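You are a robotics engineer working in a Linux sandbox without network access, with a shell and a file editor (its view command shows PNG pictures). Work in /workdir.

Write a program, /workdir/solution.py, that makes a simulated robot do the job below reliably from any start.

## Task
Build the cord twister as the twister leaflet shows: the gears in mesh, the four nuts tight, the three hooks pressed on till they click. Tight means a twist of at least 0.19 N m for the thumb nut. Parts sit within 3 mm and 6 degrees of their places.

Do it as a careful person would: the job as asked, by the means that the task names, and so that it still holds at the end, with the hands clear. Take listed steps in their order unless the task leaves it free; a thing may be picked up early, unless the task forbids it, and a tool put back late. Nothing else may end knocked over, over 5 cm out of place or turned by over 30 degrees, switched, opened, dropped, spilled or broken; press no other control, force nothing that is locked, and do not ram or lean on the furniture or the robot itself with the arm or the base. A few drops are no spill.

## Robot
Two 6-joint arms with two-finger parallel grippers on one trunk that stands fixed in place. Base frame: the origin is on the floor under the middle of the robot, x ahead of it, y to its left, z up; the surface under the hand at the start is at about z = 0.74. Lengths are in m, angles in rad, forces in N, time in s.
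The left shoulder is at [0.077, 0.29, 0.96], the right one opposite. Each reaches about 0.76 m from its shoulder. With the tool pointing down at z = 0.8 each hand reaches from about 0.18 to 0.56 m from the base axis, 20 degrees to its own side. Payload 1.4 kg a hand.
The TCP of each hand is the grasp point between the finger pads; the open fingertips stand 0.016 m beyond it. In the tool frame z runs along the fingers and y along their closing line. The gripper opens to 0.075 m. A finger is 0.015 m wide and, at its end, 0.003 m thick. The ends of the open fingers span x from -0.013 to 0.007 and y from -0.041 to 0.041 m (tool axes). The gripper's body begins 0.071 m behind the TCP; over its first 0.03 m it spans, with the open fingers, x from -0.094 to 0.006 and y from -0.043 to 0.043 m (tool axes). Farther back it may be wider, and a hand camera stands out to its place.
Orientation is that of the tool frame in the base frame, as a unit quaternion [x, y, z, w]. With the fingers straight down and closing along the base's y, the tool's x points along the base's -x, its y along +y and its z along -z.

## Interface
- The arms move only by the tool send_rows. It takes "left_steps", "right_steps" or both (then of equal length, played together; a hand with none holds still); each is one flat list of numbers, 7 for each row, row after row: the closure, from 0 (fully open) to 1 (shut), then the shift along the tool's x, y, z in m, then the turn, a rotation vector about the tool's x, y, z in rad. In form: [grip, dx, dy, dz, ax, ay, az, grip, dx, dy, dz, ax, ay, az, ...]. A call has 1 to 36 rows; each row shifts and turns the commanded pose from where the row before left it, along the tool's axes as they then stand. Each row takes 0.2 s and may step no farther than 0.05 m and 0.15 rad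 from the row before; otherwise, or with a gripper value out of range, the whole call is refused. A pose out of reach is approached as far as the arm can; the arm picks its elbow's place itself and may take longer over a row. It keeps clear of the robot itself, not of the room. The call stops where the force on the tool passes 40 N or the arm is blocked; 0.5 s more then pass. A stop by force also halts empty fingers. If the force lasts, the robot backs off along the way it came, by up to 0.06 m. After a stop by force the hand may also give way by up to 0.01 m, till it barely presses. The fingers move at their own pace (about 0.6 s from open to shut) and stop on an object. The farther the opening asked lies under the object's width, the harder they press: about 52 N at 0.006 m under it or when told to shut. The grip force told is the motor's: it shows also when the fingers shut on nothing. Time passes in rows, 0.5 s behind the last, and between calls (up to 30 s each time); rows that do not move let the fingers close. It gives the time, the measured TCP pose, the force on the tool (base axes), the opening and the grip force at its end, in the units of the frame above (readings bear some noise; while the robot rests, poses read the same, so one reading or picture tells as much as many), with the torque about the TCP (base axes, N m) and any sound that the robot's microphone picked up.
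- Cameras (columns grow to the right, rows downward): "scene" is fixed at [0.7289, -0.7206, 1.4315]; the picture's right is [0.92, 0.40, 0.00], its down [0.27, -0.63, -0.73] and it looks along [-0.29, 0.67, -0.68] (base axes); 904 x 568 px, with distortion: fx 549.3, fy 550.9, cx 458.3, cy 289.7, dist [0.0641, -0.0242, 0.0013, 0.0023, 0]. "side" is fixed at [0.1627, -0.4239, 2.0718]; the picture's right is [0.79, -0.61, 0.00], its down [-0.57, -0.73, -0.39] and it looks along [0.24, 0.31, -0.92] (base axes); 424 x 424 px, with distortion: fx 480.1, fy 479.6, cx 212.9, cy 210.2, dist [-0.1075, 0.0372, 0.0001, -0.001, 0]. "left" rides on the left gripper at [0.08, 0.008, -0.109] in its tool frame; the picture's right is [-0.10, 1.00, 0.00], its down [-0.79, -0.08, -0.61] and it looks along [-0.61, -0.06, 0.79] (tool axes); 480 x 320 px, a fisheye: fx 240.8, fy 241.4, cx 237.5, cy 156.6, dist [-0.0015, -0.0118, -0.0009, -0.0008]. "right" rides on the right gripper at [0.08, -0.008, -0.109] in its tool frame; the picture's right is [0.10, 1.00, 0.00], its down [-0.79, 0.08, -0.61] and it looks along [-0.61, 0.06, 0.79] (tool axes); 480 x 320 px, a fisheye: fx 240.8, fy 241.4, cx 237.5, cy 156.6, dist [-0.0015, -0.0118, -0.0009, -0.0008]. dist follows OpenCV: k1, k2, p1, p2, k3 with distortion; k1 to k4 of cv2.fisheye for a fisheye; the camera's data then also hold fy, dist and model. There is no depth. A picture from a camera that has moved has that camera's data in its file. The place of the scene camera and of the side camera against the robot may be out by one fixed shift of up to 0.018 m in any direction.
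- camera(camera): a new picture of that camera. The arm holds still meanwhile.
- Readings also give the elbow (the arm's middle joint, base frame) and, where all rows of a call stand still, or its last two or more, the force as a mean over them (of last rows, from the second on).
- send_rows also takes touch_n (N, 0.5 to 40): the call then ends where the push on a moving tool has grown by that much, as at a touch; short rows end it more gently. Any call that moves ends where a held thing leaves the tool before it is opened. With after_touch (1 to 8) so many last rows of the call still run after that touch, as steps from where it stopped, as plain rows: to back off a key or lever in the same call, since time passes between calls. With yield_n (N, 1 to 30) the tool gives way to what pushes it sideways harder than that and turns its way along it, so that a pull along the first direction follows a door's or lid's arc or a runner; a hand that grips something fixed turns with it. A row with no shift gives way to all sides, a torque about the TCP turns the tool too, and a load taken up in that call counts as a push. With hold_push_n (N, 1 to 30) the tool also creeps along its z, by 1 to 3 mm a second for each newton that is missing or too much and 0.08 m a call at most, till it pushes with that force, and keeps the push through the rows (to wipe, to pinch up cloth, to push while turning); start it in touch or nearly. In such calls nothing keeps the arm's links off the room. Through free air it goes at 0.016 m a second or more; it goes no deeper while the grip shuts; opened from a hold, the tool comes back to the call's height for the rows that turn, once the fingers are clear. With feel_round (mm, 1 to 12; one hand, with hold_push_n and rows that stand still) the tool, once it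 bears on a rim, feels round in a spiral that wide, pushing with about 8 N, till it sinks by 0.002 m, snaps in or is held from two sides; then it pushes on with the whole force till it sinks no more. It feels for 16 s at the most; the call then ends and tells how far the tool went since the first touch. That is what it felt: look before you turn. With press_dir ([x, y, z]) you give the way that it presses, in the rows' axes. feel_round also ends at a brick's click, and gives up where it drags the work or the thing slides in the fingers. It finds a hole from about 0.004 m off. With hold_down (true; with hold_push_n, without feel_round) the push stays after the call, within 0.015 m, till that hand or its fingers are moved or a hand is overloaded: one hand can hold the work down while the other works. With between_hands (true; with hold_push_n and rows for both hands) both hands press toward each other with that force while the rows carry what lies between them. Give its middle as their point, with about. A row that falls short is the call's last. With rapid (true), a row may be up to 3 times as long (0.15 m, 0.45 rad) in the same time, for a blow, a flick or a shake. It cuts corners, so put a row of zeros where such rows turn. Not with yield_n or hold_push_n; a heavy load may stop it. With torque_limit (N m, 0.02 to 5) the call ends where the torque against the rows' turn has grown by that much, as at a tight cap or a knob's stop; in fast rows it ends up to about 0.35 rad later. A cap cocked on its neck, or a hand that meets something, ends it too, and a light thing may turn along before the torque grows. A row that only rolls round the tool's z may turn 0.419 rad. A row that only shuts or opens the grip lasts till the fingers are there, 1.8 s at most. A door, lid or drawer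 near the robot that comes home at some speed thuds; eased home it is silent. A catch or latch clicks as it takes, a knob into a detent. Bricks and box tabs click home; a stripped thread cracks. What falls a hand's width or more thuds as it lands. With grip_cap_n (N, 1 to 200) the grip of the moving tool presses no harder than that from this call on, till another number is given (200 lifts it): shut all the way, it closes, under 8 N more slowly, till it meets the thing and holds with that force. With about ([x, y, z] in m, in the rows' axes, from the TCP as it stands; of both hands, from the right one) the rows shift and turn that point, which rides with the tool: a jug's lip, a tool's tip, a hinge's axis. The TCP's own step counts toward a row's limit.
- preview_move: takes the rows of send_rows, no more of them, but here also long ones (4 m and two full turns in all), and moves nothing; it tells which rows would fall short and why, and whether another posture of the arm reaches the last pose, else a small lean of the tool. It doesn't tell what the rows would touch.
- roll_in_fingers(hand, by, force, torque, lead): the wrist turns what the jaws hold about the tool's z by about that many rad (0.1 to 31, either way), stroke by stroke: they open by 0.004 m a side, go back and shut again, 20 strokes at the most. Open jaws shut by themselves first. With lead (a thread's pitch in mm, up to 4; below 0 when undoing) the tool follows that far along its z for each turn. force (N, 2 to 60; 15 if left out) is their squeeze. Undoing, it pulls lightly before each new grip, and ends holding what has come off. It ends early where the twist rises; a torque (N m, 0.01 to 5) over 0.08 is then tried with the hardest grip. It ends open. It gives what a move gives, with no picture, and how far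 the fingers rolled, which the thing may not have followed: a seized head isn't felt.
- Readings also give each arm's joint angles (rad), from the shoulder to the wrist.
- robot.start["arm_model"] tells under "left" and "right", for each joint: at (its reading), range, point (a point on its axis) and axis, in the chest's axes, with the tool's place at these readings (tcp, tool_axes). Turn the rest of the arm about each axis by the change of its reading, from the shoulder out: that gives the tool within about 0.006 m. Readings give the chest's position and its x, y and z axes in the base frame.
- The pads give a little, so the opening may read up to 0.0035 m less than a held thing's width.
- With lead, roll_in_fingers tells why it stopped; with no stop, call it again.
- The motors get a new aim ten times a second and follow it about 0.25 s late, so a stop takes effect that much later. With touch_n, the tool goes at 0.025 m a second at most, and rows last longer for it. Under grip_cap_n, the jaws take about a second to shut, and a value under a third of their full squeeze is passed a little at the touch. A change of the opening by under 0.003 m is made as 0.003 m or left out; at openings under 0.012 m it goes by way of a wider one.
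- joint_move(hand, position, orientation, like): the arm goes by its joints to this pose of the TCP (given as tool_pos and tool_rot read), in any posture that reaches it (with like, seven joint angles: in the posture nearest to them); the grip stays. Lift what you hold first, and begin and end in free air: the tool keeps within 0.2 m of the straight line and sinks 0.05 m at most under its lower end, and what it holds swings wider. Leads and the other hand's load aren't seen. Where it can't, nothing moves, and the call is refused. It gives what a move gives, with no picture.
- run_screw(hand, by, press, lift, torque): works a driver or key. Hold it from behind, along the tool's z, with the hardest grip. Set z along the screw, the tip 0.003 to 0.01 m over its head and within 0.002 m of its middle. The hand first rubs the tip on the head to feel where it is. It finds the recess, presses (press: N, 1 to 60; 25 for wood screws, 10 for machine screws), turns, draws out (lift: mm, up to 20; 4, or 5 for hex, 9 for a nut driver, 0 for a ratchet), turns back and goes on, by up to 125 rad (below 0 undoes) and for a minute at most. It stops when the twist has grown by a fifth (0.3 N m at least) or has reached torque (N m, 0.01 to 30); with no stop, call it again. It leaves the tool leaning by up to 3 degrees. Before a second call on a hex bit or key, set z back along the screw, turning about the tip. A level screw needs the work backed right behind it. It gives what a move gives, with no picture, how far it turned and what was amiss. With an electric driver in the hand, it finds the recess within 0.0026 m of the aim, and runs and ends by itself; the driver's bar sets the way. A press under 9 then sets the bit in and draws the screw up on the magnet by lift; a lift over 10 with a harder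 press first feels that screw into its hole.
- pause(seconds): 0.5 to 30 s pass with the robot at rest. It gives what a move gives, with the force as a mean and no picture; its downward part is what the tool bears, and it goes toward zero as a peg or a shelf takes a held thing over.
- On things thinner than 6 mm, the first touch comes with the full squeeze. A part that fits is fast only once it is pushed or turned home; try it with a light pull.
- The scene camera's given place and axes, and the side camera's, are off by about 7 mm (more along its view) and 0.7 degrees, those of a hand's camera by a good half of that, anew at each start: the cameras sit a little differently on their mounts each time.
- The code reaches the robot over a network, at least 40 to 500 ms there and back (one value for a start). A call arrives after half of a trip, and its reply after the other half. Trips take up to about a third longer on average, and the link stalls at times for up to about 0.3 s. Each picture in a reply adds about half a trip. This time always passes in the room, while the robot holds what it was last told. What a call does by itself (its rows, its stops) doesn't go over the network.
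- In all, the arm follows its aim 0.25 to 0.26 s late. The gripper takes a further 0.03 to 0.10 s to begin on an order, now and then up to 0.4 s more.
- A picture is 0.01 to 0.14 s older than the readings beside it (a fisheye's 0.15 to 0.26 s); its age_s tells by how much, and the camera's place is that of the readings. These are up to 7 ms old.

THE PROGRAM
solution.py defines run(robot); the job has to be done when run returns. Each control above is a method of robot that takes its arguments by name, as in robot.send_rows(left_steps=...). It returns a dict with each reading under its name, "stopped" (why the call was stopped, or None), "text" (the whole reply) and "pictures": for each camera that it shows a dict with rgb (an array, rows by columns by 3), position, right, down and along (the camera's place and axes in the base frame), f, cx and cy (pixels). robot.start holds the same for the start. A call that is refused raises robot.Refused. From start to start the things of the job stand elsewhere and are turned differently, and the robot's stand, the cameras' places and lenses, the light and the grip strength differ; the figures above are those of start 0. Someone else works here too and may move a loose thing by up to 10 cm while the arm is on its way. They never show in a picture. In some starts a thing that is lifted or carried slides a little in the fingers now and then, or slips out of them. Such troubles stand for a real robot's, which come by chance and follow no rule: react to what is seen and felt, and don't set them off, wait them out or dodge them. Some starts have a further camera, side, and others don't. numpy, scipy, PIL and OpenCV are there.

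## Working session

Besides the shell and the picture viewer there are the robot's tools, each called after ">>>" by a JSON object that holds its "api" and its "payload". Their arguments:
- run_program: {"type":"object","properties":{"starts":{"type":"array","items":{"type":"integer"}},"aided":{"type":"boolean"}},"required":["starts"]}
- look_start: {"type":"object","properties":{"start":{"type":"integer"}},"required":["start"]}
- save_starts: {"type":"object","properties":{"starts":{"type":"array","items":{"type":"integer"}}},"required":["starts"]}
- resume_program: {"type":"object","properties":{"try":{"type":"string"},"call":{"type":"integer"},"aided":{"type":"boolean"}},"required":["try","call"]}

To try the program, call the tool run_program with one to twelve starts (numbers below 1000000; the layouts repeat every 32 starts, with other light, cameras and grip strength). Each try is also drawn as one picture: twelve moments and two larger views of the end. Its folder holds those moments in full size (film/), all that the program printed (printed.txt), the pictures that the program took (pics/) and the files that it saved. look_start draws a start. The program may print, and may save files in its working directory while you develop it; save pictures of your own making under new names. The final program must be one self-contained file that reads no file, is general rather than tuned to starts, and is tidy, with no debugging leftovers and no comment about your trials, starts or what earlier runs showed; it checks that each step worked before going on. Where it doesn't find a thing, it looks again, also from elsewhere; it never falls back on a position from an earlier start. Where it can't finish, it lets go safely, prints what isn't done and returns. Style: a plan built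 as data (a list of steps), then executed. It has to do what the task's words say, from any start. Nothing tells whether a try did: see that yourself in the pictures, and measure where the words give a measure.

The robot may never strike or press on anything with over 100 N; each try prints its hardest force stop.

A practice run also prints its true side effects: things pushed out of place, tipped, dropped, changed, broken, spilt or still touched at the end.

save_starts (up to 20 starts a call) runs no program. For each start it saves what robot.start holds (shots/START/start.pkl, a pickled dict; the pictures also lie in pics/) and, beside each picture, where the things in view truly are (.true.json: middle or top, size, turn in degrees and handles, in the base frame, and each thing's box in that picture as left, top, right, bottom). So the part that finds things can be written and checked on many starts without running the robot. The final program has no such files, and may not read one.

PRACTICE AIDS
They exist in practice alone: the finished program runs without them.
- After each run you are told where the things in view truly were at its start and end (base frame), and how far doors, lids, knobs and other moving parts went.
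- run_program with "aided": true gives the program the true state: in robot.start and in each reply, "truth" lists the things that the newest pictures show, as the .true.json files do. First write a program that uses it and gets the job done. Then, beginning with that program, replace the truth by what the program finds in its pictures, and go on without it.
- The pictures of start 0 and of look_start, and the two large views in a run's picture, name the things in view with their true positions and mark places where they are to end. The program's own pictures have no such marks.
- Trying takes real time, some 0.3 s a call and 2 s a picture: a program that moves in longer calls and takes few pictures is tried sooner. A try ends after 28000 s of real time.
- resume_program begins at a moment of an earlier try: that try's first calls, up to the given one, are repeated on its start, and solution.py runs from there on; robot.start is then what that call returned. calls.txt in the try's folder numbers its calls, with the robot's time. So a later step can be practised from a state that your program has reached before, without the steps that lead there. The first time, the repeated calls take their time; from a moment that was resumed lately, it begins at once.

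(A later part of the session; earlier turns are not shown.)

```bash
cd /workdir; cat src/g_space.py src/h_calibrate.py src/i_grasp.py
```

```text
# ---------------------------------------------------------------- free space

def between(start, goal, count):
    return nudged(start, np.linspace(0, 1, count + 1)[:, None] * difference(goal, start))


def lengths(path, place, spin):
    """The lengths of a path's pieces, in units of place metres or spin radians, whichever is more."""
    steps = difference(path[1:], path[:-1])
    return np.maximum(np.linalg.norm(steps[:, :3], axis=1) / place, np.linalg.norm(steps[:, 3:], axis=1) / spin)


def clearance(balls, frames, bodies):
    """For each frame, the least gap between the balls that ride on it and the bodies."""
    points = apply(frames, balls[:, :3])
    low, high = points.min((0, 1)), points.max((0, 1))
    least = np.full(len(frames), 0.05)
    for body in bodies:
        if np.linalg.norm(body.middle - np.clip(body.middle, low, high)) < body.shape.radius + 0.1:
            near = body.distance(frames[:, :3, 3], 0.35) < 0.35
            gaps = body.distance(points[near], 0.1) - balls[:, 3]
            least[near] = np.minimum(least[near], gaps.min(1, initial=1))
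    return least


def route(hand, start, goal, bodies, least_level, room=20 * MM):
    """Waypoints from start to goal that keep the hand and its load off the bodies; None if there are none."""
    balls = hand.balls(max(hand.gap, hand.width), hand.load)

    def allowed(frames):
        return np.clip(hand.joints(frames), hand.arm.low, hand.arm.high)

    def raised(frames, level):
        lift = np.maximum(level - lowest_point(balls, frames), 0)
        return hand.frame_at(allowed(shifted(frames, np.outer(lift, UP))))

    short = np.linalg.norm(goal[:2, 3] - start[:2, 3]) < 40 * MM
    for level in [0] * int(short) + list(np.arange(least_level, 0.97, 0.025)):
        ends = raised(np.array([start, goal]), level)
        first, last = allowed(ends)
        middle = raised(hand.frame_at(np.linspace(first, last, 3 + int(abs(last - first).max() / 0.025))), level)
        rise, sink = (between(a, b, 1 + int(lengths(np.array([a, b]), 8 * MM, 0.04)[0]))
                      for a, b in ((start, middle[0]), (middle[-1], goal)))
        path = np.concatenate([rise[:-1], middle, sink[1:]])
        gaps = clearance(balls, path, bodies)
        way = np.r_[0, np.cumsum(lengths(path, 1, 10))]
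        needed = np.minimum(room, np.minimum(gaps[0] + 0.1 * way, gaps[-1] + 0.1 * (way[-1] - way)))
        if np.all(gaps > needed - 2 * MM):
            beats = np.r_[0, np.cumsum(lengths(path, np.clip(gaps[1:], 0.012, 0.043), 0.135))]
            at = np.interp(np.linspace(0, beats[-1], 2 + int(beats[-1])), beats, np.arange(len(path)))[1:]
            piece = np.minimum(at.astype(int), len(path) - 2)
            return nudged(path[piece], (at - piece)[:, None] * difference(path[piece + 1], path[piece]))
    return None


def viewpoints(hand, target, distances, rolls=(-80, -40, 0, 40, 80), sides=(0,)):
    """Reachable tool poses that put the target in the camera's view, with the lines of sight and their lengths."""
    sway, tilt, roll, lean, side, distance = grid(*map(np.radians, (range(-60, 61, 15), range(-20, 61, 10), rolls,
                                                                   (12, 20), sides)), distances)
    axes = tool_axes(heading(target - hand.arm.root) + sway, tilt) @ about("z", roll)
    sights = (axes @ unit(np.c_[-np.tan(lean), np.tan(side), np.ones(len(lean))])[..., None])[..., 0]
    frames = pose(axes, target - distance[:, None] * sights - axes @ hand.mount[:3, 3])
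    reached = hand.margin(frames) > 0.08
    return frames[reached], sights[reached], distance[reached]


def view_costs(sights, distances, elevation):
    return distances / 0.07 + abs(np.arcsin(-sights[:, 2]) - elevation) / (14 * DEG)


def lowest_point(balls, frames):
    return (frames[:, 2, 3:] + frames[:, 2, :3] @ balls[:, :3].T - balls[:, 3]).min(1)

# ---------------------------------------------------------------- calibration

def find_base(shot):
    """The base as this shot alone places it, found by its brown bushes on green; None if it is not seen."""
    red, green, blue = np.moveaxis(shot.image, -1, 0)
    brown = ((red - green) / (red + green + blue + 20) > 0.05) & (red > 1.3 * blue)
    plate = (green > 1.08 * red) & (green > 0.92 * blue)
    count, labels, stats, centres = cv2.connectedComponentsWithStats(brown.astype(np.uint8))
    spots = []
    for k in range(1, count):
        if 12 < stats[k, 4] < 1500:
            inner, outer = (cv2.dilate(np.uint8(labels == k), np.ones((n, n), np.uint8)) for n in (5, 9))
            if plate[outer > inner].mean() > 0.4:
                spots.append(centres[k])
    if len(spots) < 4:
        return None
    spots = shot.on_level(spots, PLATE_LEVEL + 8 * MM)
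    found = []
    for centre in spots:
        arms = spots[np.argsort(np.linalg.norm(spots - centre, axis=1))[1:4]] - centre
        star = np.mean(np.exp(3j * heading(arms)))
        if abs(star) > 0.8 and np.all(abs(np.linalg.norm(arms, axis=1) - SHAFT_CIRCLE * MM) < 10 * MM):
            for yaw in np.angle(star) / 3 + np.radians([0, 120, 240]):
                guess = pose(about("z", yaw), [*centre[:2], PLATE_LEVEL])
                rough = Body(BASE, guess, spread(10 * MM, 3 * DEG))
                body = fit(rough, [shot], sigmas=(5, 4, 3, 2, 1.5, 1, 1))
                found.append((shot.match(body)[0], body))
    score, body = max(found, key=lambda entry: entry[0], default=(0, None))
    return body if score > 0.3 else None


def calibrate(hands, views, base):
    """Finds the joint offsets, the camera mounts and the base's pose that agree with all views of the base.

    views holds, for each hand, pairs of a shot and the base's pose and doubt as that shot placed it.
    """
    mounts = [find_mount(hand, [shot for shot, _ in seen]) for hand, seen in zip(hands, views)]
    records = []
    for hand, seen in zip(hands, views):
        for shot, body in seen:
            hand.place_shot(shot)
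            doubt = body.doubt + spread(0.5 * MM, 0.12 * DEG)
            records.append((hand, hand.arm.joints(shot.reading), inverse(shot.frame) @ body.frame,
                            np.linalg.cholesky(np.linalg.inv(doubt)).T))

    def adopt(x):
        for hand, (mount, _), own in zip(hands, mounts, x[4:].reshape(2, 15)):
            hand.offsets, hand.stand, hand.mount = own[:6], own[6:9], nudged(mount, own[9:])
        return nudged(base.frame, [*x[:3], 0, 0, x[3]])

    def view_misses(x):
        frame = adopt(x)
        return np.array([weight @ difference(hand.frame_at(joints) @ hand.mount @ seen, frame)
                         for hand, joints, seen, weight in records])

    arm_doubt = np.diag(np.r_[np.radians([0.6, 0.8, 0.8, 2.5, 2.5, 2.5]), 8 * MM, 2 * MM, 1 * MM] ** 2)
    known = np.linalg.inv(block_diag(np.diag(np.r_[0.1, 0.1, 0.3 * MM, 1] ** 2),
                                     arm_doubt, mounts[0][1], arm_doubt, mounts[1][1]))
    x = np.zeros(len(known))
    for scale in (100, 30, 10, 5, 4, 4):
        misses, slopes = jacobian(view_misses, x)
        weights = 1 / (1 + (misses ** 2).sum(1) / scale ** 2)
        x = x - np.linalg.solve(known + np.einsum("v,vij,vik->jk", weights, slopes, slopes),
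                                known @ x + np.einsum("v,vij,vi->j", weights, slopes, misses))
    return Body(BASE, adopt(x), spread(0.7 * MM, 0.15 * DEG)), np.linalg.norm(view_misses(x), axis=1)


def consensus(bases):
    """The upright pose that most sightings of the base agree on."""
    frames = np.array([body.frame for body in bases])
    yaws = heading(frames[:, :3, 0])
    yaw = yaws[abs(wrap(yaws[:, None] - yaws)).sum(1).argmin()]
    alike = abs(wrap(yaws - yaw)) < 10 * DEG
    place = [*np.median(frames[alike, :2, 3], 0), PLATE_LEVEL]
    return Body(BASE, pose(about("z", yaw + np.median(wrap(yaws[alike] - yaw))), place))

# ---------------------------------------------------------------- grasps

SPARE_GAP = 10 * MM
FLIPPED = about("x", np.pi)


def pad_contact(points):
    """Which points (x, y, z in the tool's axes) lie between the finger pads."""
    x, z = points[..., 0] / MM, points[..., 2] / MM
    return (z < 15.5) & (z > -14) & (x < 6) & (x > np.interp(-z, -FINGER_CUTS[:, 0], FINGER_CUTS[:, 1]) + 1)


class Kind:
    """A kind of part, of which the kit has count.

    It shows on the chart's layer colour, at the height over the bench. holds are the round sections (bottom, top,
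    diameter) that the fingers may pinch. tilts are those at which it lies on a flat top, leans those at which it may
    lean on an edge. rests maps the tilts at which it may be let go to the tilts at which it then lies. teeth is how
    often its outline repeats in a turn, 0 if it is round. meshes tells that its turn matters, and flips that both
    ends are alike.
    """

    def __init__(self, name, count, shape, colour, height, holds, tilts, leans=(), rests=(), teeth=0, meshes=False,
                 flips=False):
        self.name, self.count, self.shape, self.colour, self.height = name, count, shape, colour, height * MM
        self.tilts, self.leans, self.rests = tilts, leans, dict(rests)
        self.teeth, self.meshes, self.flips = teeth, meshes, flips
        self.core = np.mean(holds[0][:2]) * MM * UP
        tables = [self.pinches(*np.array(hold) * MM) for hold in holds]
        self.grasps, self.widths, self.flaws = (np.concatenate(column) for column in zip(*tables))

    def pinches(self, bottom, top, width):
        """Tool poses in the part's axes that close along its y, with their widths and what each lacks in hold."""
        pads = np.array([(-4, 0, 0), (-2, 0, 5), (0, 0, 9), (0, 0, 12.5)]) * MM
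        heights = np.linspace(bottom + 2 * MM, top - 2 * MM, 2 + int((top - bottom) / (7 * MM)))
        tilt, pad, height = grid(np.radians(np.arange(-180, 180, 5)), np.arange(len(pads)), heights)
        axes = tool_axes(0, tilt)
        grasps = pose(axes, np.outer(height, UP) - (axes @ pads[pad][..., None])[..., 0])
        line = apply(inverse(grasps), np.outer(np.arange(bottom + 0.25 * MM, top, 0.5 * MM), UP))
        errors = 1.5 * MM * np.array([(1, 0, 0), (-1, 0, 0), (0, 0, 1), (0, 0, -1)])
        contact = np.min([pad_contact(line + error).sum(1) for error in errors], 0) * 0.5 * MM
        free = clearance(hand_balls(width + 4 * MM), grasps, [Body(self.shape, pose())])
        good = (contact > 1.9 * MM) & (free > 1.5 * MM)
        flaws = 1.5 * np.clip(1 - contact / (10 * MM), 0, 1) ** 2 + 0.5 * (pad == 3) + 0.1 * (pad == 2)
        return grasps[good], np.full(good.sum(), width), flaws[good]


class Stances:
    """The ways in which the hands can hold a part at any of the given frames, each with a cost.

    The costs first count reach and height alone; check adds the nearness of obstacles.
    """

    def __init__(self, hands, kind, frames, grasps, widths):
        self.hands, self.kind, self.frames = hands, kind, frames
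        rise = frames[:, 2, :3] @ grasps[:, :3, :3].transpose(2, 1, 0)
        at, grasp = np.nonzero((rise[2] < -0.15) & (rise[0] < 0.7) & (abs(rise[1]) < 0.55))
        floors = np.minimum(apply(frames, kind.shape.skin)[..., 2].min(1), MAT_LEVEL).clip(TABLE_LEVEL)
        columns = []
        for k, hand in enumerate(hands):
            balls = hand.balls(20 * MM)
            balls = balls[ConvexHull(balls[:, :3]).vertices]
            for piece in np.array_split(np.arange(len(at)), 1 + len(at) // 20000):
                tools = frames[at[piece]] @ grasps[grasp[piece]]
                margin = hand.margin(tools)
                heights = tools[:, 2, 3:] + tools[:, 2, :3] @ balls[:, :3].T - balls[:, 3]
                room = np.minimum(heights.min(1) - TABLE_LEVEL, heights[:, balls[:, 2] > 0].min(1) - floors[at[piece]])
                good = (margin > 0.02) & (room > LEAST_ROOM)
                tools, piece = tools[good], piece[good]
                cost = (np.clip(1 - margin[good] / 0.4, 0, 1) ** 2 + 0.6 * (1 + tools[:, 2, 2])
                        + 2 * abs(tools[:, 2, 1]) + 0.05 * abs(hand.joints(tools)[:, 5]))
                columns.append((np.full(len(piece), k), at[piece], grasp[piece], tools, cost, crowding(room[good])))
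        self.hand, self.at, self.grasp, self.tools, self.plain, crowded = map(np.concatenate, zip(*columns))
        self.widths, self.cost = widths[self.grasp], self.plain + crowded
        self.checked, self.ways = np.zeros(len(self.cost), bool), np.tile(UP, (len(self.cost), 1))

    def check(self, chosen, obstacles):
        """Finds the way in and out of the chosen stances, straight up or along the fingers, and their true costs."""
        own = [Body(self.kind.shape, pose())]
        for k, width in set(zip(self.hand[chosen], self.widths[chosen])):
            these = chosen[(self.hand[chosen] == k) & (self.widths[chosen] == width)]
            hand, tools = self.hands[k], self.tools[these]
            balls, bodies = hand.balls(width + SPARE_GAP), obstacles(hand)
            to_part = inverse(self.frames[self.at[these]])

            def scrapes(ways):
                return np.any([clearance(balls, to_part @ shifted(tools, s * MM * ways), own) < 1.5 * MM
                               for s in (6, 14, 24)], 0)

            ways = np.where(scrapes(UP)[:, None], -tools[:, :3, 2], UP)
            path = [tools, shifted(tools, 15 * MM * UP), shifted(tools, HOVER * ways)]
            room = np.min([clearance(balls, frames, bodies) - extra * MM for frames, extra in zip(path, (0, 1, 3))], 0)
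            blocked = (room < LEAST_ROOM) | scrapes(ways) | (hand.margin(path[2]) < 0.01)
            self.cost[these] = np.where(blocked, np.inf, self.plain[these] + crowding(room))
            self.checked[these], self.ways[these] = True, ways


HOVER, LEAST_ROOM = 35 * MM, 1.5 * MM


def crowding(room):
    return 2 * np.clip(1 - room / (6 * MM), 0, 1) ** 2


def spins(frame, start=0.0):
    return frame @ pose(about("z", start + np.radians(np.arange(0, 360, 10))))


def laid_on(shape, axes, spot):
    """The frame with these axes in which the shape stands on the spot."""
    middle, lowest = axes @ shape.middle, (shape.skin @ axes[2]).min()
    return pose(axes, spot - [middle[0], middle[1], lowest])


def resting_frames(kind, spot):
    """Frames in which the part may be let go on the spot, and a label of the pose that each one ends in."""
    frames, labels = [], []
    for (tilt, rest), sign, yaw in itertools.product(kind.rests.items(), (1, -1), range(0, 360, 20)):
        if tilt or sign > 0:
            frames.append(laid_on(kind.shape, about("z", yaw * DEG) @ about("y", sign * tilt * DEG), spot))
            labels.append((*spot, rest, (yaw + 90 - 90 * sign) % 360 if rest % 180 else 0))
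    return frames, labels


class Move:
    """One pick and put: the hand, its pose and way out at either end, and the part's frame at the far end."""

    def __init__(self, part, stances, pick, put, final, cost):
        self.hand, self.width = stances.hands[stances.hand[pick]], stances.widths[pick]
        self.pick, self.put, self.final, self.cost = stances.tools[pick], stances.tools[put], final, cost
        self.pick_way, self.put_way = stances.ways[pick], stances.ways[put]
        self.goal = self.put @ inverse(self.pick) @ part.frame


def plan_move(hands, part, goals, spots, obstacles):
    """The first move of the cheapest chain that takes the part to a goal, setting it down on spots if need be.

    goals are pairs of a frame and a cost. The search runs over poses of the part and grasps, linked by stances.
    """
    kind, axes = part.kind, part.frame[:3, :3]
    level = np.arctan2(-axes[2, 1], -axes[2, 0]) if abs(axes[2, 2]) < 0.99 else 0.0
    ends = [(frame, cost) for frame, cost in goals] + [(flipped(f, kind), cost) for f, cost in goals if kind.flips]
    frames = [spins(frame, level) for frame in [part.frame] + [frame for frame, _ in ends]]
    extra = np.repeat([0] + [cost for _, cost in ends], 36)
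    places = [0] * 36 + [1] * 36 * len(ends)
    phases = list(np.arange(len(places)) % (36 // np.gcd(36, kind.teeth))) if kind.meshes else [0] * len(places)
    names = {}
    for spot in spots:
        resting, labels = resting_frames(kind, spot)
        frames.append(np.array(resting).reshape(-1, 4, 4))
        places += [names.setdefault(label, 2 + len(names)) for label in labels]
    stances = Stances(hands, kind, np.concatenate(frames), kind.grasps, kind.widths)
    padding = np.zeros(len(places) - len(extra), int)
    place, extra, phase = (np.r_[column, padding][stances.at] for column in (places, extra, phases))
    _, grasp = np.unique((phase * 2 + stances.hand) * len(kind.grasps) + stances.grasp, return_inverse=True)
    flaws = kind.flaws[stances.grasp]

    def least(index, values):
        found = np.full(max(len(names) + 2, index.max(initial=0) + 1), np.inf)
        np.minimum.at(found, index, values)
        return found

    def spread_from(source, leave, arrive):
        """Least costs from the source pose to each stance's pose and grasp."""
        at_pose = np.where(np.arange(len(names) + 2) == source, 0, np.inf)
        for _ in range(3 if spots else 1):
            in_hand = least(grasp, at_pose[place] + leave)
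            at_pose = np.minimum(at_pose, least(place, in_hand[grasp] + arrive))
        return at_pose[place], in_hand[grasp]

    for _ in range(200):
        picks = np.where(place == 1, np.inf, stances.cost + flaws + 3 * (place > 1))
        puts = np.where(place == 0, np.inf, stances.cost + extra)
        before_pick, before_put = spread_from(0, picks, puts)
        after_put, after_pick = spread_from(1, puts, picks)
        through = np.minimum(before_pick + picks + after_pick, before_put + puts + after_put)
        best = through.min(initial=np.inf)
        if np.isinf(best):
            return None
        if np.all(stances.checked[through < best + 1e-6]):
            pick = np.where(place == 0, picks + after_pick, np.inf).argmin()
            put = np.where(grasp == grasp[pick], puts + after_put, np.inf).argmin()
            return Move(part, stances, pick, put, place[put] == 1, best)
        waiting = np.flatnonzero(~stances.checked & np.isfinite(through))
        stances.check(waiting[np.argsort(through[waiting])[:150]], obstacles)
    return None


def flipped(frame, kind):
    return frame @ pose(FLIPPED, 2 * kind.shape.middle[2] * UP)


DRIVE = Kind("drive gear", 1, DRIVE_GEAR, "red", 30, [(43.2, 54.5, 15.8), (54.5, 68, 7.4), (34, 43.2, 53.5)],
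             (0, 54, 127, 180), (40, 68, 106), {54: 54, 40: 54, 70: 54}, teeth=20)
PINION = Kind("small gear", 3, SMALL_GEAR, "detail", 16, [(20.8, 32.2, 15.8), (32.2, 50, 7.4)],
              (0, 39, 113), (25, 55, 98, 128), {39: 39, 55: 39}, teeth=12, meshes=True)
SLEEVE = Kind("spacer", 4, SPACER, "dark", 14, [(0, 35.5, 15.8)],
              (0, 90), (74,), {0: 0, 90: 90, 180: 180}, flips=True)
THUMB_NUT = Kind("thumb nut", 4, NUT, "yellow", 8, [(6, 14, 24.8)],
                 (0, 46, 90, 180), (14, 30, 60, 75, 110, 135, 160), {0: 0, 12: 0, 50: 50, 65: 50, 90: 90, 100: 90})
STRAND_HOOK = Kind("hook", 3, HOOK, "detail", 8, [(0, 17, 17.4)],
                   (0, 90), (55, 73, 107), {0: 0, 12: 0, 90: 90}, teeth=1)
LID = Kind("cover", 1, COVER, "yellow", 12, [(4, 22.5, 21.6)], (0,), rests={0: 0}, teeth=1, meshes=True)
KINDS = (LID, DRIVE, PINION, THUMB_NUT, SLEEVE, STRAND_HOOK)


class Part(Body):
    """A part of the kit. seat is where it has been fitted, and unsure tells that it may have moved."""

    def __init__(self, kind, frame, doubt):
        super().__init__(kind.shape, frame, doubt)
        self.kind, self.seat, self.unsure = kind, None, False
```

```bash
cd /workdir; cat src/j_find.py src/k_cell.py src/l_finder.py
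```

```text
# ---------------------------------------------------------------- finding parts

CELL = 2 * MM
BENCH = np.array([(-244, -470), (240, 470)]) * MM


def tones(rgb):
    """Brightness (as a logarithm), yellowness and redness of colours."""
    red, green, blue = np.moveaxis(rgb, -1, 0)
    total = red + green + blue + 25
    return np.stack([np.log(total), (green - blue) / total, (red - green) / total], -1)


def blurred(image, sigma):
    return cv2.GaussianBlur(np.asarray(image, np.float32), (0, 0), sigma / CELL)


def bench_level(base, points):
    """The height of the mat or the table under the points."""
    local = apply(inverse(base.frame), points)[..., :2]
    return np.where(((local > MAT.low[:2]) & (local < MAT.high[:2])).all(-1), MAT_LEVEL, TABLE_LEVEL)


class Chart:
    """The bench as seen from above, merged from several shots, at a height over it.

    Its layers tell how much detail, darkness, yellow and red each cell has beyond the bench around it.
    """

    def __init__(self, base, shots, screens, height):
        x, y = np.meshgrid(*[np.arange(low, high, CELL) for low, high in BENCH.T], indexing="ij")
        self.points = apply(base.frame, np.dstack([x, y, 0 * x]).reshape(-1, 3)).reshape(x.shape + (3,))
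        self.points[..., 2] = bench_level(base, self.points) + height
        coarse = self.points[1::3, 1::3]
        total, self.weight = np.zeros(x.shape + (4,)), np.zeros(x.shape)
        for shot in shots:
            rays = coarse.reshape(-1, 3) - shot.eye
            behind = shot.eye + rays * (1 - height / rays[:, 2:])
            seen = shot.shows(behind, screens, grown=3 * MM) & (apply(inverse(base.frame), behind)[:, 0] > TABLE.low[0])
            seen = cv2.resize(np.float32(seen).reshape(coarse.shape[:2]), x.shape[::-1]) > 0.5
            if seen.any():
                rays = self.points - shot.eye
                weight = seen * np.clip(blurred(seen, 4 * MM) * 2.5 - 1.2, 0, 1) * rays[..., 2] ** 2 / (rays * rays).sum(-1) ** 2.5
                total += weight[..., None] * self.measure(tones(shot.sample(shot.pixels(self.points))), seen)
                self.weight += weight
        self.layer = dict(zip(("detail", "dark", "yellow", "red"), np.moveaxis(total, -1, 0) / (self.weight + 3)))

    @staticmethod
    def measure(tone, seen):
        def mean(values, sigma):
            return blurred(values * seen[..., None], sigma) / (blurred(seen, sigma)[..., None] + 0.02)

        smooth = mean(tone, 3 * MM)
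        across, down = np.gradient(tone[..., 0])
        xx, xy, yy = np.moveaxis(mean(np.dstack([across * across, across * down, down * down]), 5 * MM), -1, 0)
        detail = np.sqrt(np.maximum((xx + yy) / 2 - np.hypot((xx - yy) / 2, xy), 0))
        dark = mean(tone, 30 * MM)[..., 0] - smooth[..., 0]
        return np.dstack([detail, dark, smooth[..., 1:] - np.median(tone[seen][:, 1:], 0)])

    def places(self, kind):
        """Places that look like a part of the kind, the likeliest first."""
        layer, (size, least) = self.layer[kind.colour], LOOKS[kind.colour]
        if kind is LID:
            layer, size, least = np.minimum(layer, 0.1), 40 * MM, 0.04
        plain = np.clip(1.5 - np.hypot(self.layer["yellow"], self.layer["red"]) / 0.1, 0, 1)
        layer = blurred(layer * (plain if kind.colour in ("dark", "detail") else 1), size)
        top = cv2.dilate(layer, cv2.getStructuringElement(cv2.MORPH_ELLIPSE, (2 * int(20 * MM / CELL) + 1,) * 2))
        cells = np.argwhere((layer >= top) & (layer > least))
        return [self.points[cell] for cell in sorted(map(tuple, cells), key=lambda cell: -layer[cell])]

    def cloth(self):
        """The blue-green cloth as a body, if it is on the chart."""
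        teal = cv2.erode(np.uint8(self.layer["red"] < -0.1), np.ones((7, 7), np.uint8))
        count, labels, stats, _ = cv2.connectedComponentsWithStats(teal)
        if count < 2 or stats[1:, 4].max() < 100:
            return []
        rim = self.points[labels == 1 + stats[1:, 4].argmax()][:, :2] / MM
        return [Body(Shape(hulls=[[(x, y, z) for x, y in rim[ConvexHull(rim).vertices] for z in (0, 55)]]),
                     pose(place=TABLE_LEVEL * UP))]


# For each layer of the chart: the size of a part's mark on it, and the least height of that mark.
LOOKS = {"red": (12 * MM, 0.06), "yellow": (4 * MM, 0.07), "dark": (4 * MM, 0.3), "detail": (5 * MM, 0.03)}


def find_leaflet(base, shots):
    """The leaflet's body, from the step in brightness along its foot and its sides."""
    slope = unit(LEAFLET.corners[0][1] - LEAFLET.corners[0][0])
    foot = np.outer(np.linspace(-0.15, 0.15, 16), [0, 1, 0])
    sides = np.vstack([np.outer(np.linspace(0.02, 0.12, 6), slope) + [0, y, 0] for y in (-0.212, 0.212)])

    def best(frames, edge, inward):
        total = 0
        for shot in shots:
            points = apply(frames, np.vstack([edge + 7 * MM * inward, edge - 7 * MM * inward])).reshape(-1, 3)
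            light = tones(shot.sample(shot.pixels(points).reshape(len(frames), -1, 2)))[..., 0].reshape(len(frames), 2, -1)
            seen = shot.shows(points).reshape(light.shape).all(1)
            total = total + (np.clip(light[:, 0] - light[:, 1], -0.4, 0.4) * seen).sum(1)
        return frames[total.argmax()]

    ahead, yaw = grid(np.arange(-34, 50, 3) * MM, np.radians(np.arange(-10, 11, 2)))
    frame = best(base.frame @ pose(about("z", yaw), LEAFLET_PLACE + np.outer(ahead, [1, 0, 0])), foot, slope)
    along = frame @ pose(place=np.outer(np.arange(-60, 61, 3) * MM, [0, 1, 0]))
    return Body(LEAFLET, best(along, sides, -np.sign(sides) * [0, 1, 0]))


def attitudes(kind):
    """The directions in which a loose part's axis may point, as rotations, and how unlikely each one is."""
    found = [(about("z", yaw) @ about("y", tilt * DEG), 0.03 * (tilt in kind.leans))
             for tilt in kind.tilts + kind.leans
             for yaw in np.linspace(0, 2 * np.pi, 1 + int(22 * abs(np.sin(tilt * DEG))), endpoint=False)]
    return found


def colour_fits(kind, shot, body):
    """Whether the picture has the kind's colour where the body is."""
    inner = apply(body.frame, 0.3 * body.shape.middle + 0.7 * body.shape.skin)
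    around = body.middle + ring_marks(0, 0, 0, body.shape.radius + 8 * MM, 4 * MM)[:, :3]
    light, yellow, red = np.moveaxis(tones(shot.sample(shot.pixels(inner)))
                                     - np.median(tones(shot.sample(shot.pixels(around))), 0), -1, 0)
    share = {"red": red > 0.1, "yellow": (yellow > 0.05) & (red < 2 * yellow), "dark": light < -0.5,
             "detail": (np.hypot(yellow, red) < 0.1) & (light > -0.9)}[kind.colour].mean()
    return share > 0.4


def follow(kind, body, shots, others):
    """The body after matching it in the shots, which may disagree a little, and how well it fits them."""
    for shot in shots + shots:
        body = track(Body(body.shape, body.frame, body.doubt + spread(3 * MM, 1 * DEG)), shot, others)[0]
    scores = [track(Body(body.shape, body.frame, spread(3 * MM, 0.5 * DEG)), shot, others)[1] for shot in shots]
    return body, np.mean(scores) * any(colour_fits(kind, shot, body) for shot in shots)


def identify(kind, place, level, shots, others):
    """The pose of a part of the kind that rests on the level near the place, and how well it fits the shots."""
    shape = kind.shape
    doubt = spread(np.array([1, 1, 0.3]) * np.clip(0.3 * shape.radius, 6 * MM, 12 * MM), 7 * DEG)
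    others = [b for b in others if b.distance(place[None], 0.15)[0] < 0.15]

    def rough(frame):
        return sum(shot.slide(Body(shape, frame, doubt), others)[1] for shot in shots)

    guesses = [(laid_on(shape, axes, np.r_[place[:2], level]), flaw) for axes, flaw in attitudes(kind)]
    guesses = sorted(guesses, key=lambda guess: 2 * guess[1] - rough(guess[0]))[:8]
    count = {0: 1, 1: 60 if kind is LID else 8}.get(kind.teeth, 3)
    twists = pose(about("z", np.arange(count) * 2 * np.pi / max(kind.teeth, 1) / count))
    results = []
    for frame, flaw in guesses:
        for twisted in sorted(frame @ twists, key=rough, reverse=True)[:max(1, 6 // len(guesses))]:
            body, score = follow(kind, Body(shape, twisted, doubt), shots, others)
            results.append((body, score - flaw))
    return max(results, key=lambda result: result[1])

# ---------------------------------------------------------------- the work cell

class Cell:
    """The two hands and what is known about the bench. level is the height that the hands travel and look above."""

    def __init__(self, robot):
        self.robot = robot
        self.hands = [Hand(robot, "left"), Hand(robot, "right")]
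        self.fixtures = [Body(STAND, pose()), Body(TABLE, pose(place=(0.4, 0, PLATE_LEVEL)))]
        self.base, self.parts, self.survey = None, [], []
        self.level = HIGH_LEVEL

    def obstacles(self, hand, skip=()):
        other = self.hands[hand is self.hands[0]]
        idle = Body(IDLE_HAND, self.rest_pose(other))
        return [b for b in self.fixtures + self.parts + [idle] if not any(b is s for s in skip)]

    def others(self, *skip):
        """The bodies on the bench that may hide something."""
        return [b for b in self.fixtures[3:] + self.parts if not any(b is s for s in skip)]

    def rest_pose(self, hand):
        return pose(tool_axes(0.5 * np.sign(hand.arm.root[1]), 0), hand.arm.root * [0, 1.42, 0] + [0.28, 0, 0.98])

    def travel(self, hand, goal, rest=2):
        """Takes the hand through free air to the goal, with the other one out of the way."""
        other = self.hands[hand is self.hands[0]]
        if np.linalg.norm(difference(other.aim, self.rest_pose(other))[:3]) > 0.02:
            self.park(other)
        self.move(hand, goal, rest)

    def park(self, hand):
        self.move(hand, self.rest_pose(hand), 1)

    def move(self, hand, goal, rest):
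        for patience in (1, 2, 3):
            path = route(hand, hand.aim, hand.within_reach(goal), self.obstacles(hand), self.level)
            if path is None:
                raise Trouble(f"the {hand.side} hand finds no free way")
            stopped = hand.play(path, rest=rest)
            if not stopped and lengths(np.array([hand.frame, hand.aim]), 5 * MM, 1.1 * DEG)[0] < patience:
                return
            if stopped not in (None, "out of reach"):
                break
            hand.command = hand.reading
        raise Trouble(f"the {hand.side} hand did not get to its place: {stopped or 'it lags behind'}")

    def look_from(self, hand, frame):
        self.travel(hand, frame, rest=3)
        return hand.look()

    def overview(self, stations):
        """Pictures of the bench from camera stations (x, y on the hand's own side, tilt)."""
        shots = []
        for hand in self.hands:
            for x, y, tilt in stations:
                eye = np.array([x, y * np.sign(hand.arm.root[1]), 1.06])
                axes = tool_axes(0.3 * heading(eye - hand.arm.root), tilt * DEG)
                shots.append(self.look_from(hand, pose(axes, eye - axes @ hand.mount[:3, 3])))
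        self.survey += shots
        return shots

    def set_base(self, base):
        self.base = base
        self.fixtures[1:] = [Body(shape, base.frame) for shape in (TABLE, MAT, STOPS, RACK, RAILS)]
        self.fixtures += [base, Body(LEAFLET, base.frame @ pose(place=LEAFLET_PLACE - [30 * MM, 0, 0]))]

    def find_station(self):
        """Finds the base and calibrates both arms on it."""
        for stations in OVERVIEWS:
            found = [body for body in map(find_base, self.overview(stations)) if body]
            if found:
                break
        else:
            raise Trouble("the base is nowhere to be seen")
        self.set_base(consensus(found))
        views = [self.base_views(hand) for hand in self.hands[::-1]][::-1]
        base, misses = calibrate(self.hands, views, consensus([body for seen in views for _, body in seen]))
        if np.median(misses) > 8:
            raise Trouble("the views of the base do not agree")
        self.set_base(base)
        for shot in self.survey:
            shot.hand.place_shot(shot)
        self.fixtures[-1] = find_leaflet(base, self.survey)

    def base_views(self, hand, count=8):
        """Sightings of the base from postures that differ as much as they can."""
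        frames, sights, distances = viewpoints(hand, self.base.frame[:3, 3], np.arange(0.21, 0.46, 0.04))
        balls = hand.balls(OPENING)
        cost = np.where(lowest_point(balls, frames) > HIGH_LEVEL + 0.015, view_costs(sights, distances, 60 * DEG), np.inf)
        frames = frames[np.argsort(cost)[:max(60, np.sum(cost < cost.min() + 1.6))]]
        frames = frames[clearance(balls, frames, self.obstacles(hand)) > 35 * MM]
        joints, chosen = hand.joints(frames), [0]
        while len(chosen) < min(2 * count, len(frames)):
            apart = np.linalg.norm((joints[:, None] - joints[chosen]) * [2, 1, 1, 1, 1, 0.5], axis=2)
            chosen.append(int(apart.min(1).argmax()))
        seen = []
        for k in sorted(chosen[:count], key=lambda k: joints[k, 5]) + chosen[count:]:
            if len(seen) < count:
                self.survey.append(self.look_from(hand, frames[k]))
                body = find_base(self.survey[-1])
                seen += [(self.survey[-1], body)] if body else []
        if len(seen) < 4:
            raise Trouble(f"the {hand.side} camera does not make out the base")
        return seen

    def look_at(self, target, distance, elevation=55, unlike=(), skip=()):
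        """A picture of the target from a clear viewpoint, at about the distance and elevation asked for.

        unlike are earlier shots whose line of sight is to be avoided, and skip bodies that may hide the target.
        """
        options = []
        probes = target + box(*np.array([(-10, -10, -2), (10, 10, 6)]) * MM)
        for hand in self.hands:
            frames, sights, distances = viewpoints(hand, target, distance + np.arange(0, 0.3, 0.03), sides=(-20, 0, 20))
            balls, bodies = hand.balls(OPENING, hand.load), self.obstacles(hand)
            cost = view_costs(sights, distances, elevation * DEG) + 0.15 * abs(hand.joints(frames) - hand.joints(hand.aim)).sum(1)
            for shot in unlike:
                cost += 3 * np.clip(1 - np.arccos(np.clip(sights @ unit(target - shot.eye), -1, 1)) / (40 * DEG), 0, 1)
            order = np.argsort(np.where(lowest_point(balls, frames) > self.level, cost, np.inf))[:600]
            screens = [b for b in self.others(*skip) if b.distance(target[None], 0.1)[0] < 0.1]
            free = (k for piece in np.array_split(order, 10) if len(piece)
                    for k in piece[clearance(balls, frames[piece], bodies) > 18 * MM])
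            for k in itertools.islice(free, 60):
                hidden = np.any([b.hides(target - distances[k] * sights[k], probes) for b in screens], 0)
                options.append((cost[k] + 6 * np.mean(hidden), hand, frames[k]))
                if not np.any(hidden):
                    break
        if not options:
            raise Trouble("no camera can be brought to look there")
        _, hand, frame = min(options, key=lambda option: option[0])
        return self.look_from(hand, frame)


LOW_LEVEL, HIGH_LEVEL = 0.806, 0.85
IDLE_HAND = Shape(hulls=[box((-110, -50, -290), (20, 50, 16)), box((0, -25, -130), (100, 25, -90))])
OVERVIEWS = [[(0.22, 0.38, -12), (0.42, 0.40, 12), (0.42, 0.12, 12), (0.22, 0.12, -12)],
             [(0.25, 0.25, -10), (0.33, 0.50, 0), (0.46, 0.27, 22), (0.33, 0.02, 5)]]


# ---------------------------------------------------------------- taking stock

SWEEP = [(-170, 300), (100, 300), (140, 170), (140, 50), (-170, 80), (-170, -80), (140, -50), (140, -170), (20, -330),
         (-170, -320)]
LEAST_FIT = 0.3


class Finder(Cell):
    """Finds the loose parts: first their places on a chart of the bench, then their poses from close by."""

    def missing(self, kind):
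        known = self.parts + [hand.part for hand in self.hands if hand.part]
        return kind.count - sum(part.kind is kind for part in known)

    def beware(self):
        """Keeps the hands above the height that the parts not yet found may have."""
        self.level = HIGH_LEVEL if self.missing(DRIVE) or self.missing(PINION) else LOW_LEVEL

    def on_bench(self, places, z):
        return apply(self.base.frame, np.c_[places, np.full(len(places), z)] * MM)

    def sweep(self, targets, elevation):
        return [self.look_at(target, 0.24, elevation) for target in targets]

    def take_stock(self):
        self.beware()
        self.survey += self.sweep(self.on_bench(SWEEP, -30), 75)
        self.fixtures += Chart(self.base, self.survey, self.others(), 20 * MM).cloth()
        for kind in KINDS:
            homes = self.on_bench(RACK_HOLES, 0) if kind is PINION else []
            self.search(kind, self.survey, homes)
        self.survey = []
        for kind in KINDS:
            self.find_again(kind)

    def find_again(self, kind, place=None):
        """Finds the missing parts of the kind, around the place or else anywhere on the bench."""
        self.beware()
        if place is not None:
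            self.search(kind, self.sweep(place + 70 * MM * ring_marks(0, 0, 0, 1)[::3, :3], 70))
        for elevation in (75, 55):
            if self.missing(kind):
                self.search(kind, self.sweep(self.on_bench(SWEEP + [(0, 0)], -30), elevation))
        if self.missing(kind):
            raise Trouble(f"a {kind.name} is nowhere to be seen")

    def search(self, kind, shots, homes=()):
        for home in homes:
            self.examine(kind, home)
        if self.missing(kind):
            screens = [body for body in self.fixtures[:1] + self.others() if (kind, body.shape) != (LID, RAILS)]
            chart = Chart(self.base, shots, screens, kind.height)
            for place in chart.places(kind)[:self.missing(kind) + 3]:
                taken = any(np.linalg.norm(part.middle[:2] - place[:2]) < 16 * MM for part in self.parts)
                if self.missing(kind) and not taken:
                    self.examine(kind, place)

    def supports(self, kind, place):
        """The heights of what a part of the kind may rest on at the place, the likeliest first."""
        if kind is PINION and np.linalg.norm((self.on_bench(RACK_HOLES, 0) - place)[:, :2], axis=1).min() < 10 * MM:
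            return [PLATE_LEVEL - 4 * MM]
        levels = [PLATE_LEVEL + RAILS.high[2]] if kind is LID else []
        for body in self.fixtures + self.parts:
            if body.shape in (TABLE, MAT, RACK, BASE, COVER):
                slab, local = body.shape.corners[0], apply(inverse(body.frame), place)
                if np.all((local > slab.min(0))[:2] & (local < slab.max(0))[:2]):
                    levels.append(body.frame[2, 3] + slab[:, 2].max())
        return sorted(levels or [TABLE_LEVEL], reverse=True)[:1 + (kind is LID)]

    def examine(self, kind, place, last=None):
        """Looks at the place from two sides, and notes the part of the kind there. last is a frame it may have."""
        levels = self.supports(kind, place)
        target = np.r_[place[:2], levels[0] + kind.height]
        shots = []
        for _ in range(2):
            shots.append(self.look_at(target, max(0.16, 0.11 + 1.5 * kind.shape.radius), unlike=shots))
        found = [identify(kind, target, level, shots, self.others()) for level in levels]
        if last is not None:
            found.append(follow(kind, Body(kind.shape, last, spread(4 * MM, 5 * DEG)), shots, self.others()))
        body, score = max(found, key=lambda entry: entry[1])
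        if score > LEAST_FIT:
            self.parts.append(self.settled(kind, body))
            self.beware()
        return score > LEAST_FIT

    def settled(self, kind, body):
        """The part at the body's pose, laid on what bears it."""
        axis, frame, lean = body.frame[:3, 2], body.frame, 4 * DEG
        tilt = min(np.radians(kind.tilts), key=lambda tilt: abs(tilt - np.arccos(axis[2])))
        if abs(tilt - np.arccos(axis[2])) < 7 * DEG:
            flat = np.r_[np.sin(tilt) * unit(axis[:2]), np.cos(tilt)]
            frame, lean = swung(frame, body.middle, align(axis, flat)), 0.7 * DEG
        skin = apply(frame, kind.shape.skin)
        feet = skin if lean > DEG else [np.r_[apply(frame, kind.core)[:2], skin[:, 2].min()]]
        sink = [min(foot[2] - np.array(self.supports(kind, foot)), key=abs) for foot in feet]
        spin = np.outer(frame[:3, 2], frame[:3, 2]) * (5 * DEG) ** 2
        doubt = spread(np.array([3, 3, 3.5]) * MM, [lean, lean, 3 * DEG]) + block_diag(np.zeros((3, 3)), spin)
        return Part(kind, shifted(frame, -min(sink) * (abs(min(sink)) < 8 * MM) * UP), doubt)

    def look_anew(self, part):
        """Finds a part that may have moved."""
        self.parts.remove(part)
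        self.beware()
        if not self.examine(part.kind, part.middle, part.frame):
            self.find_again(part.kind, part.middle)
```

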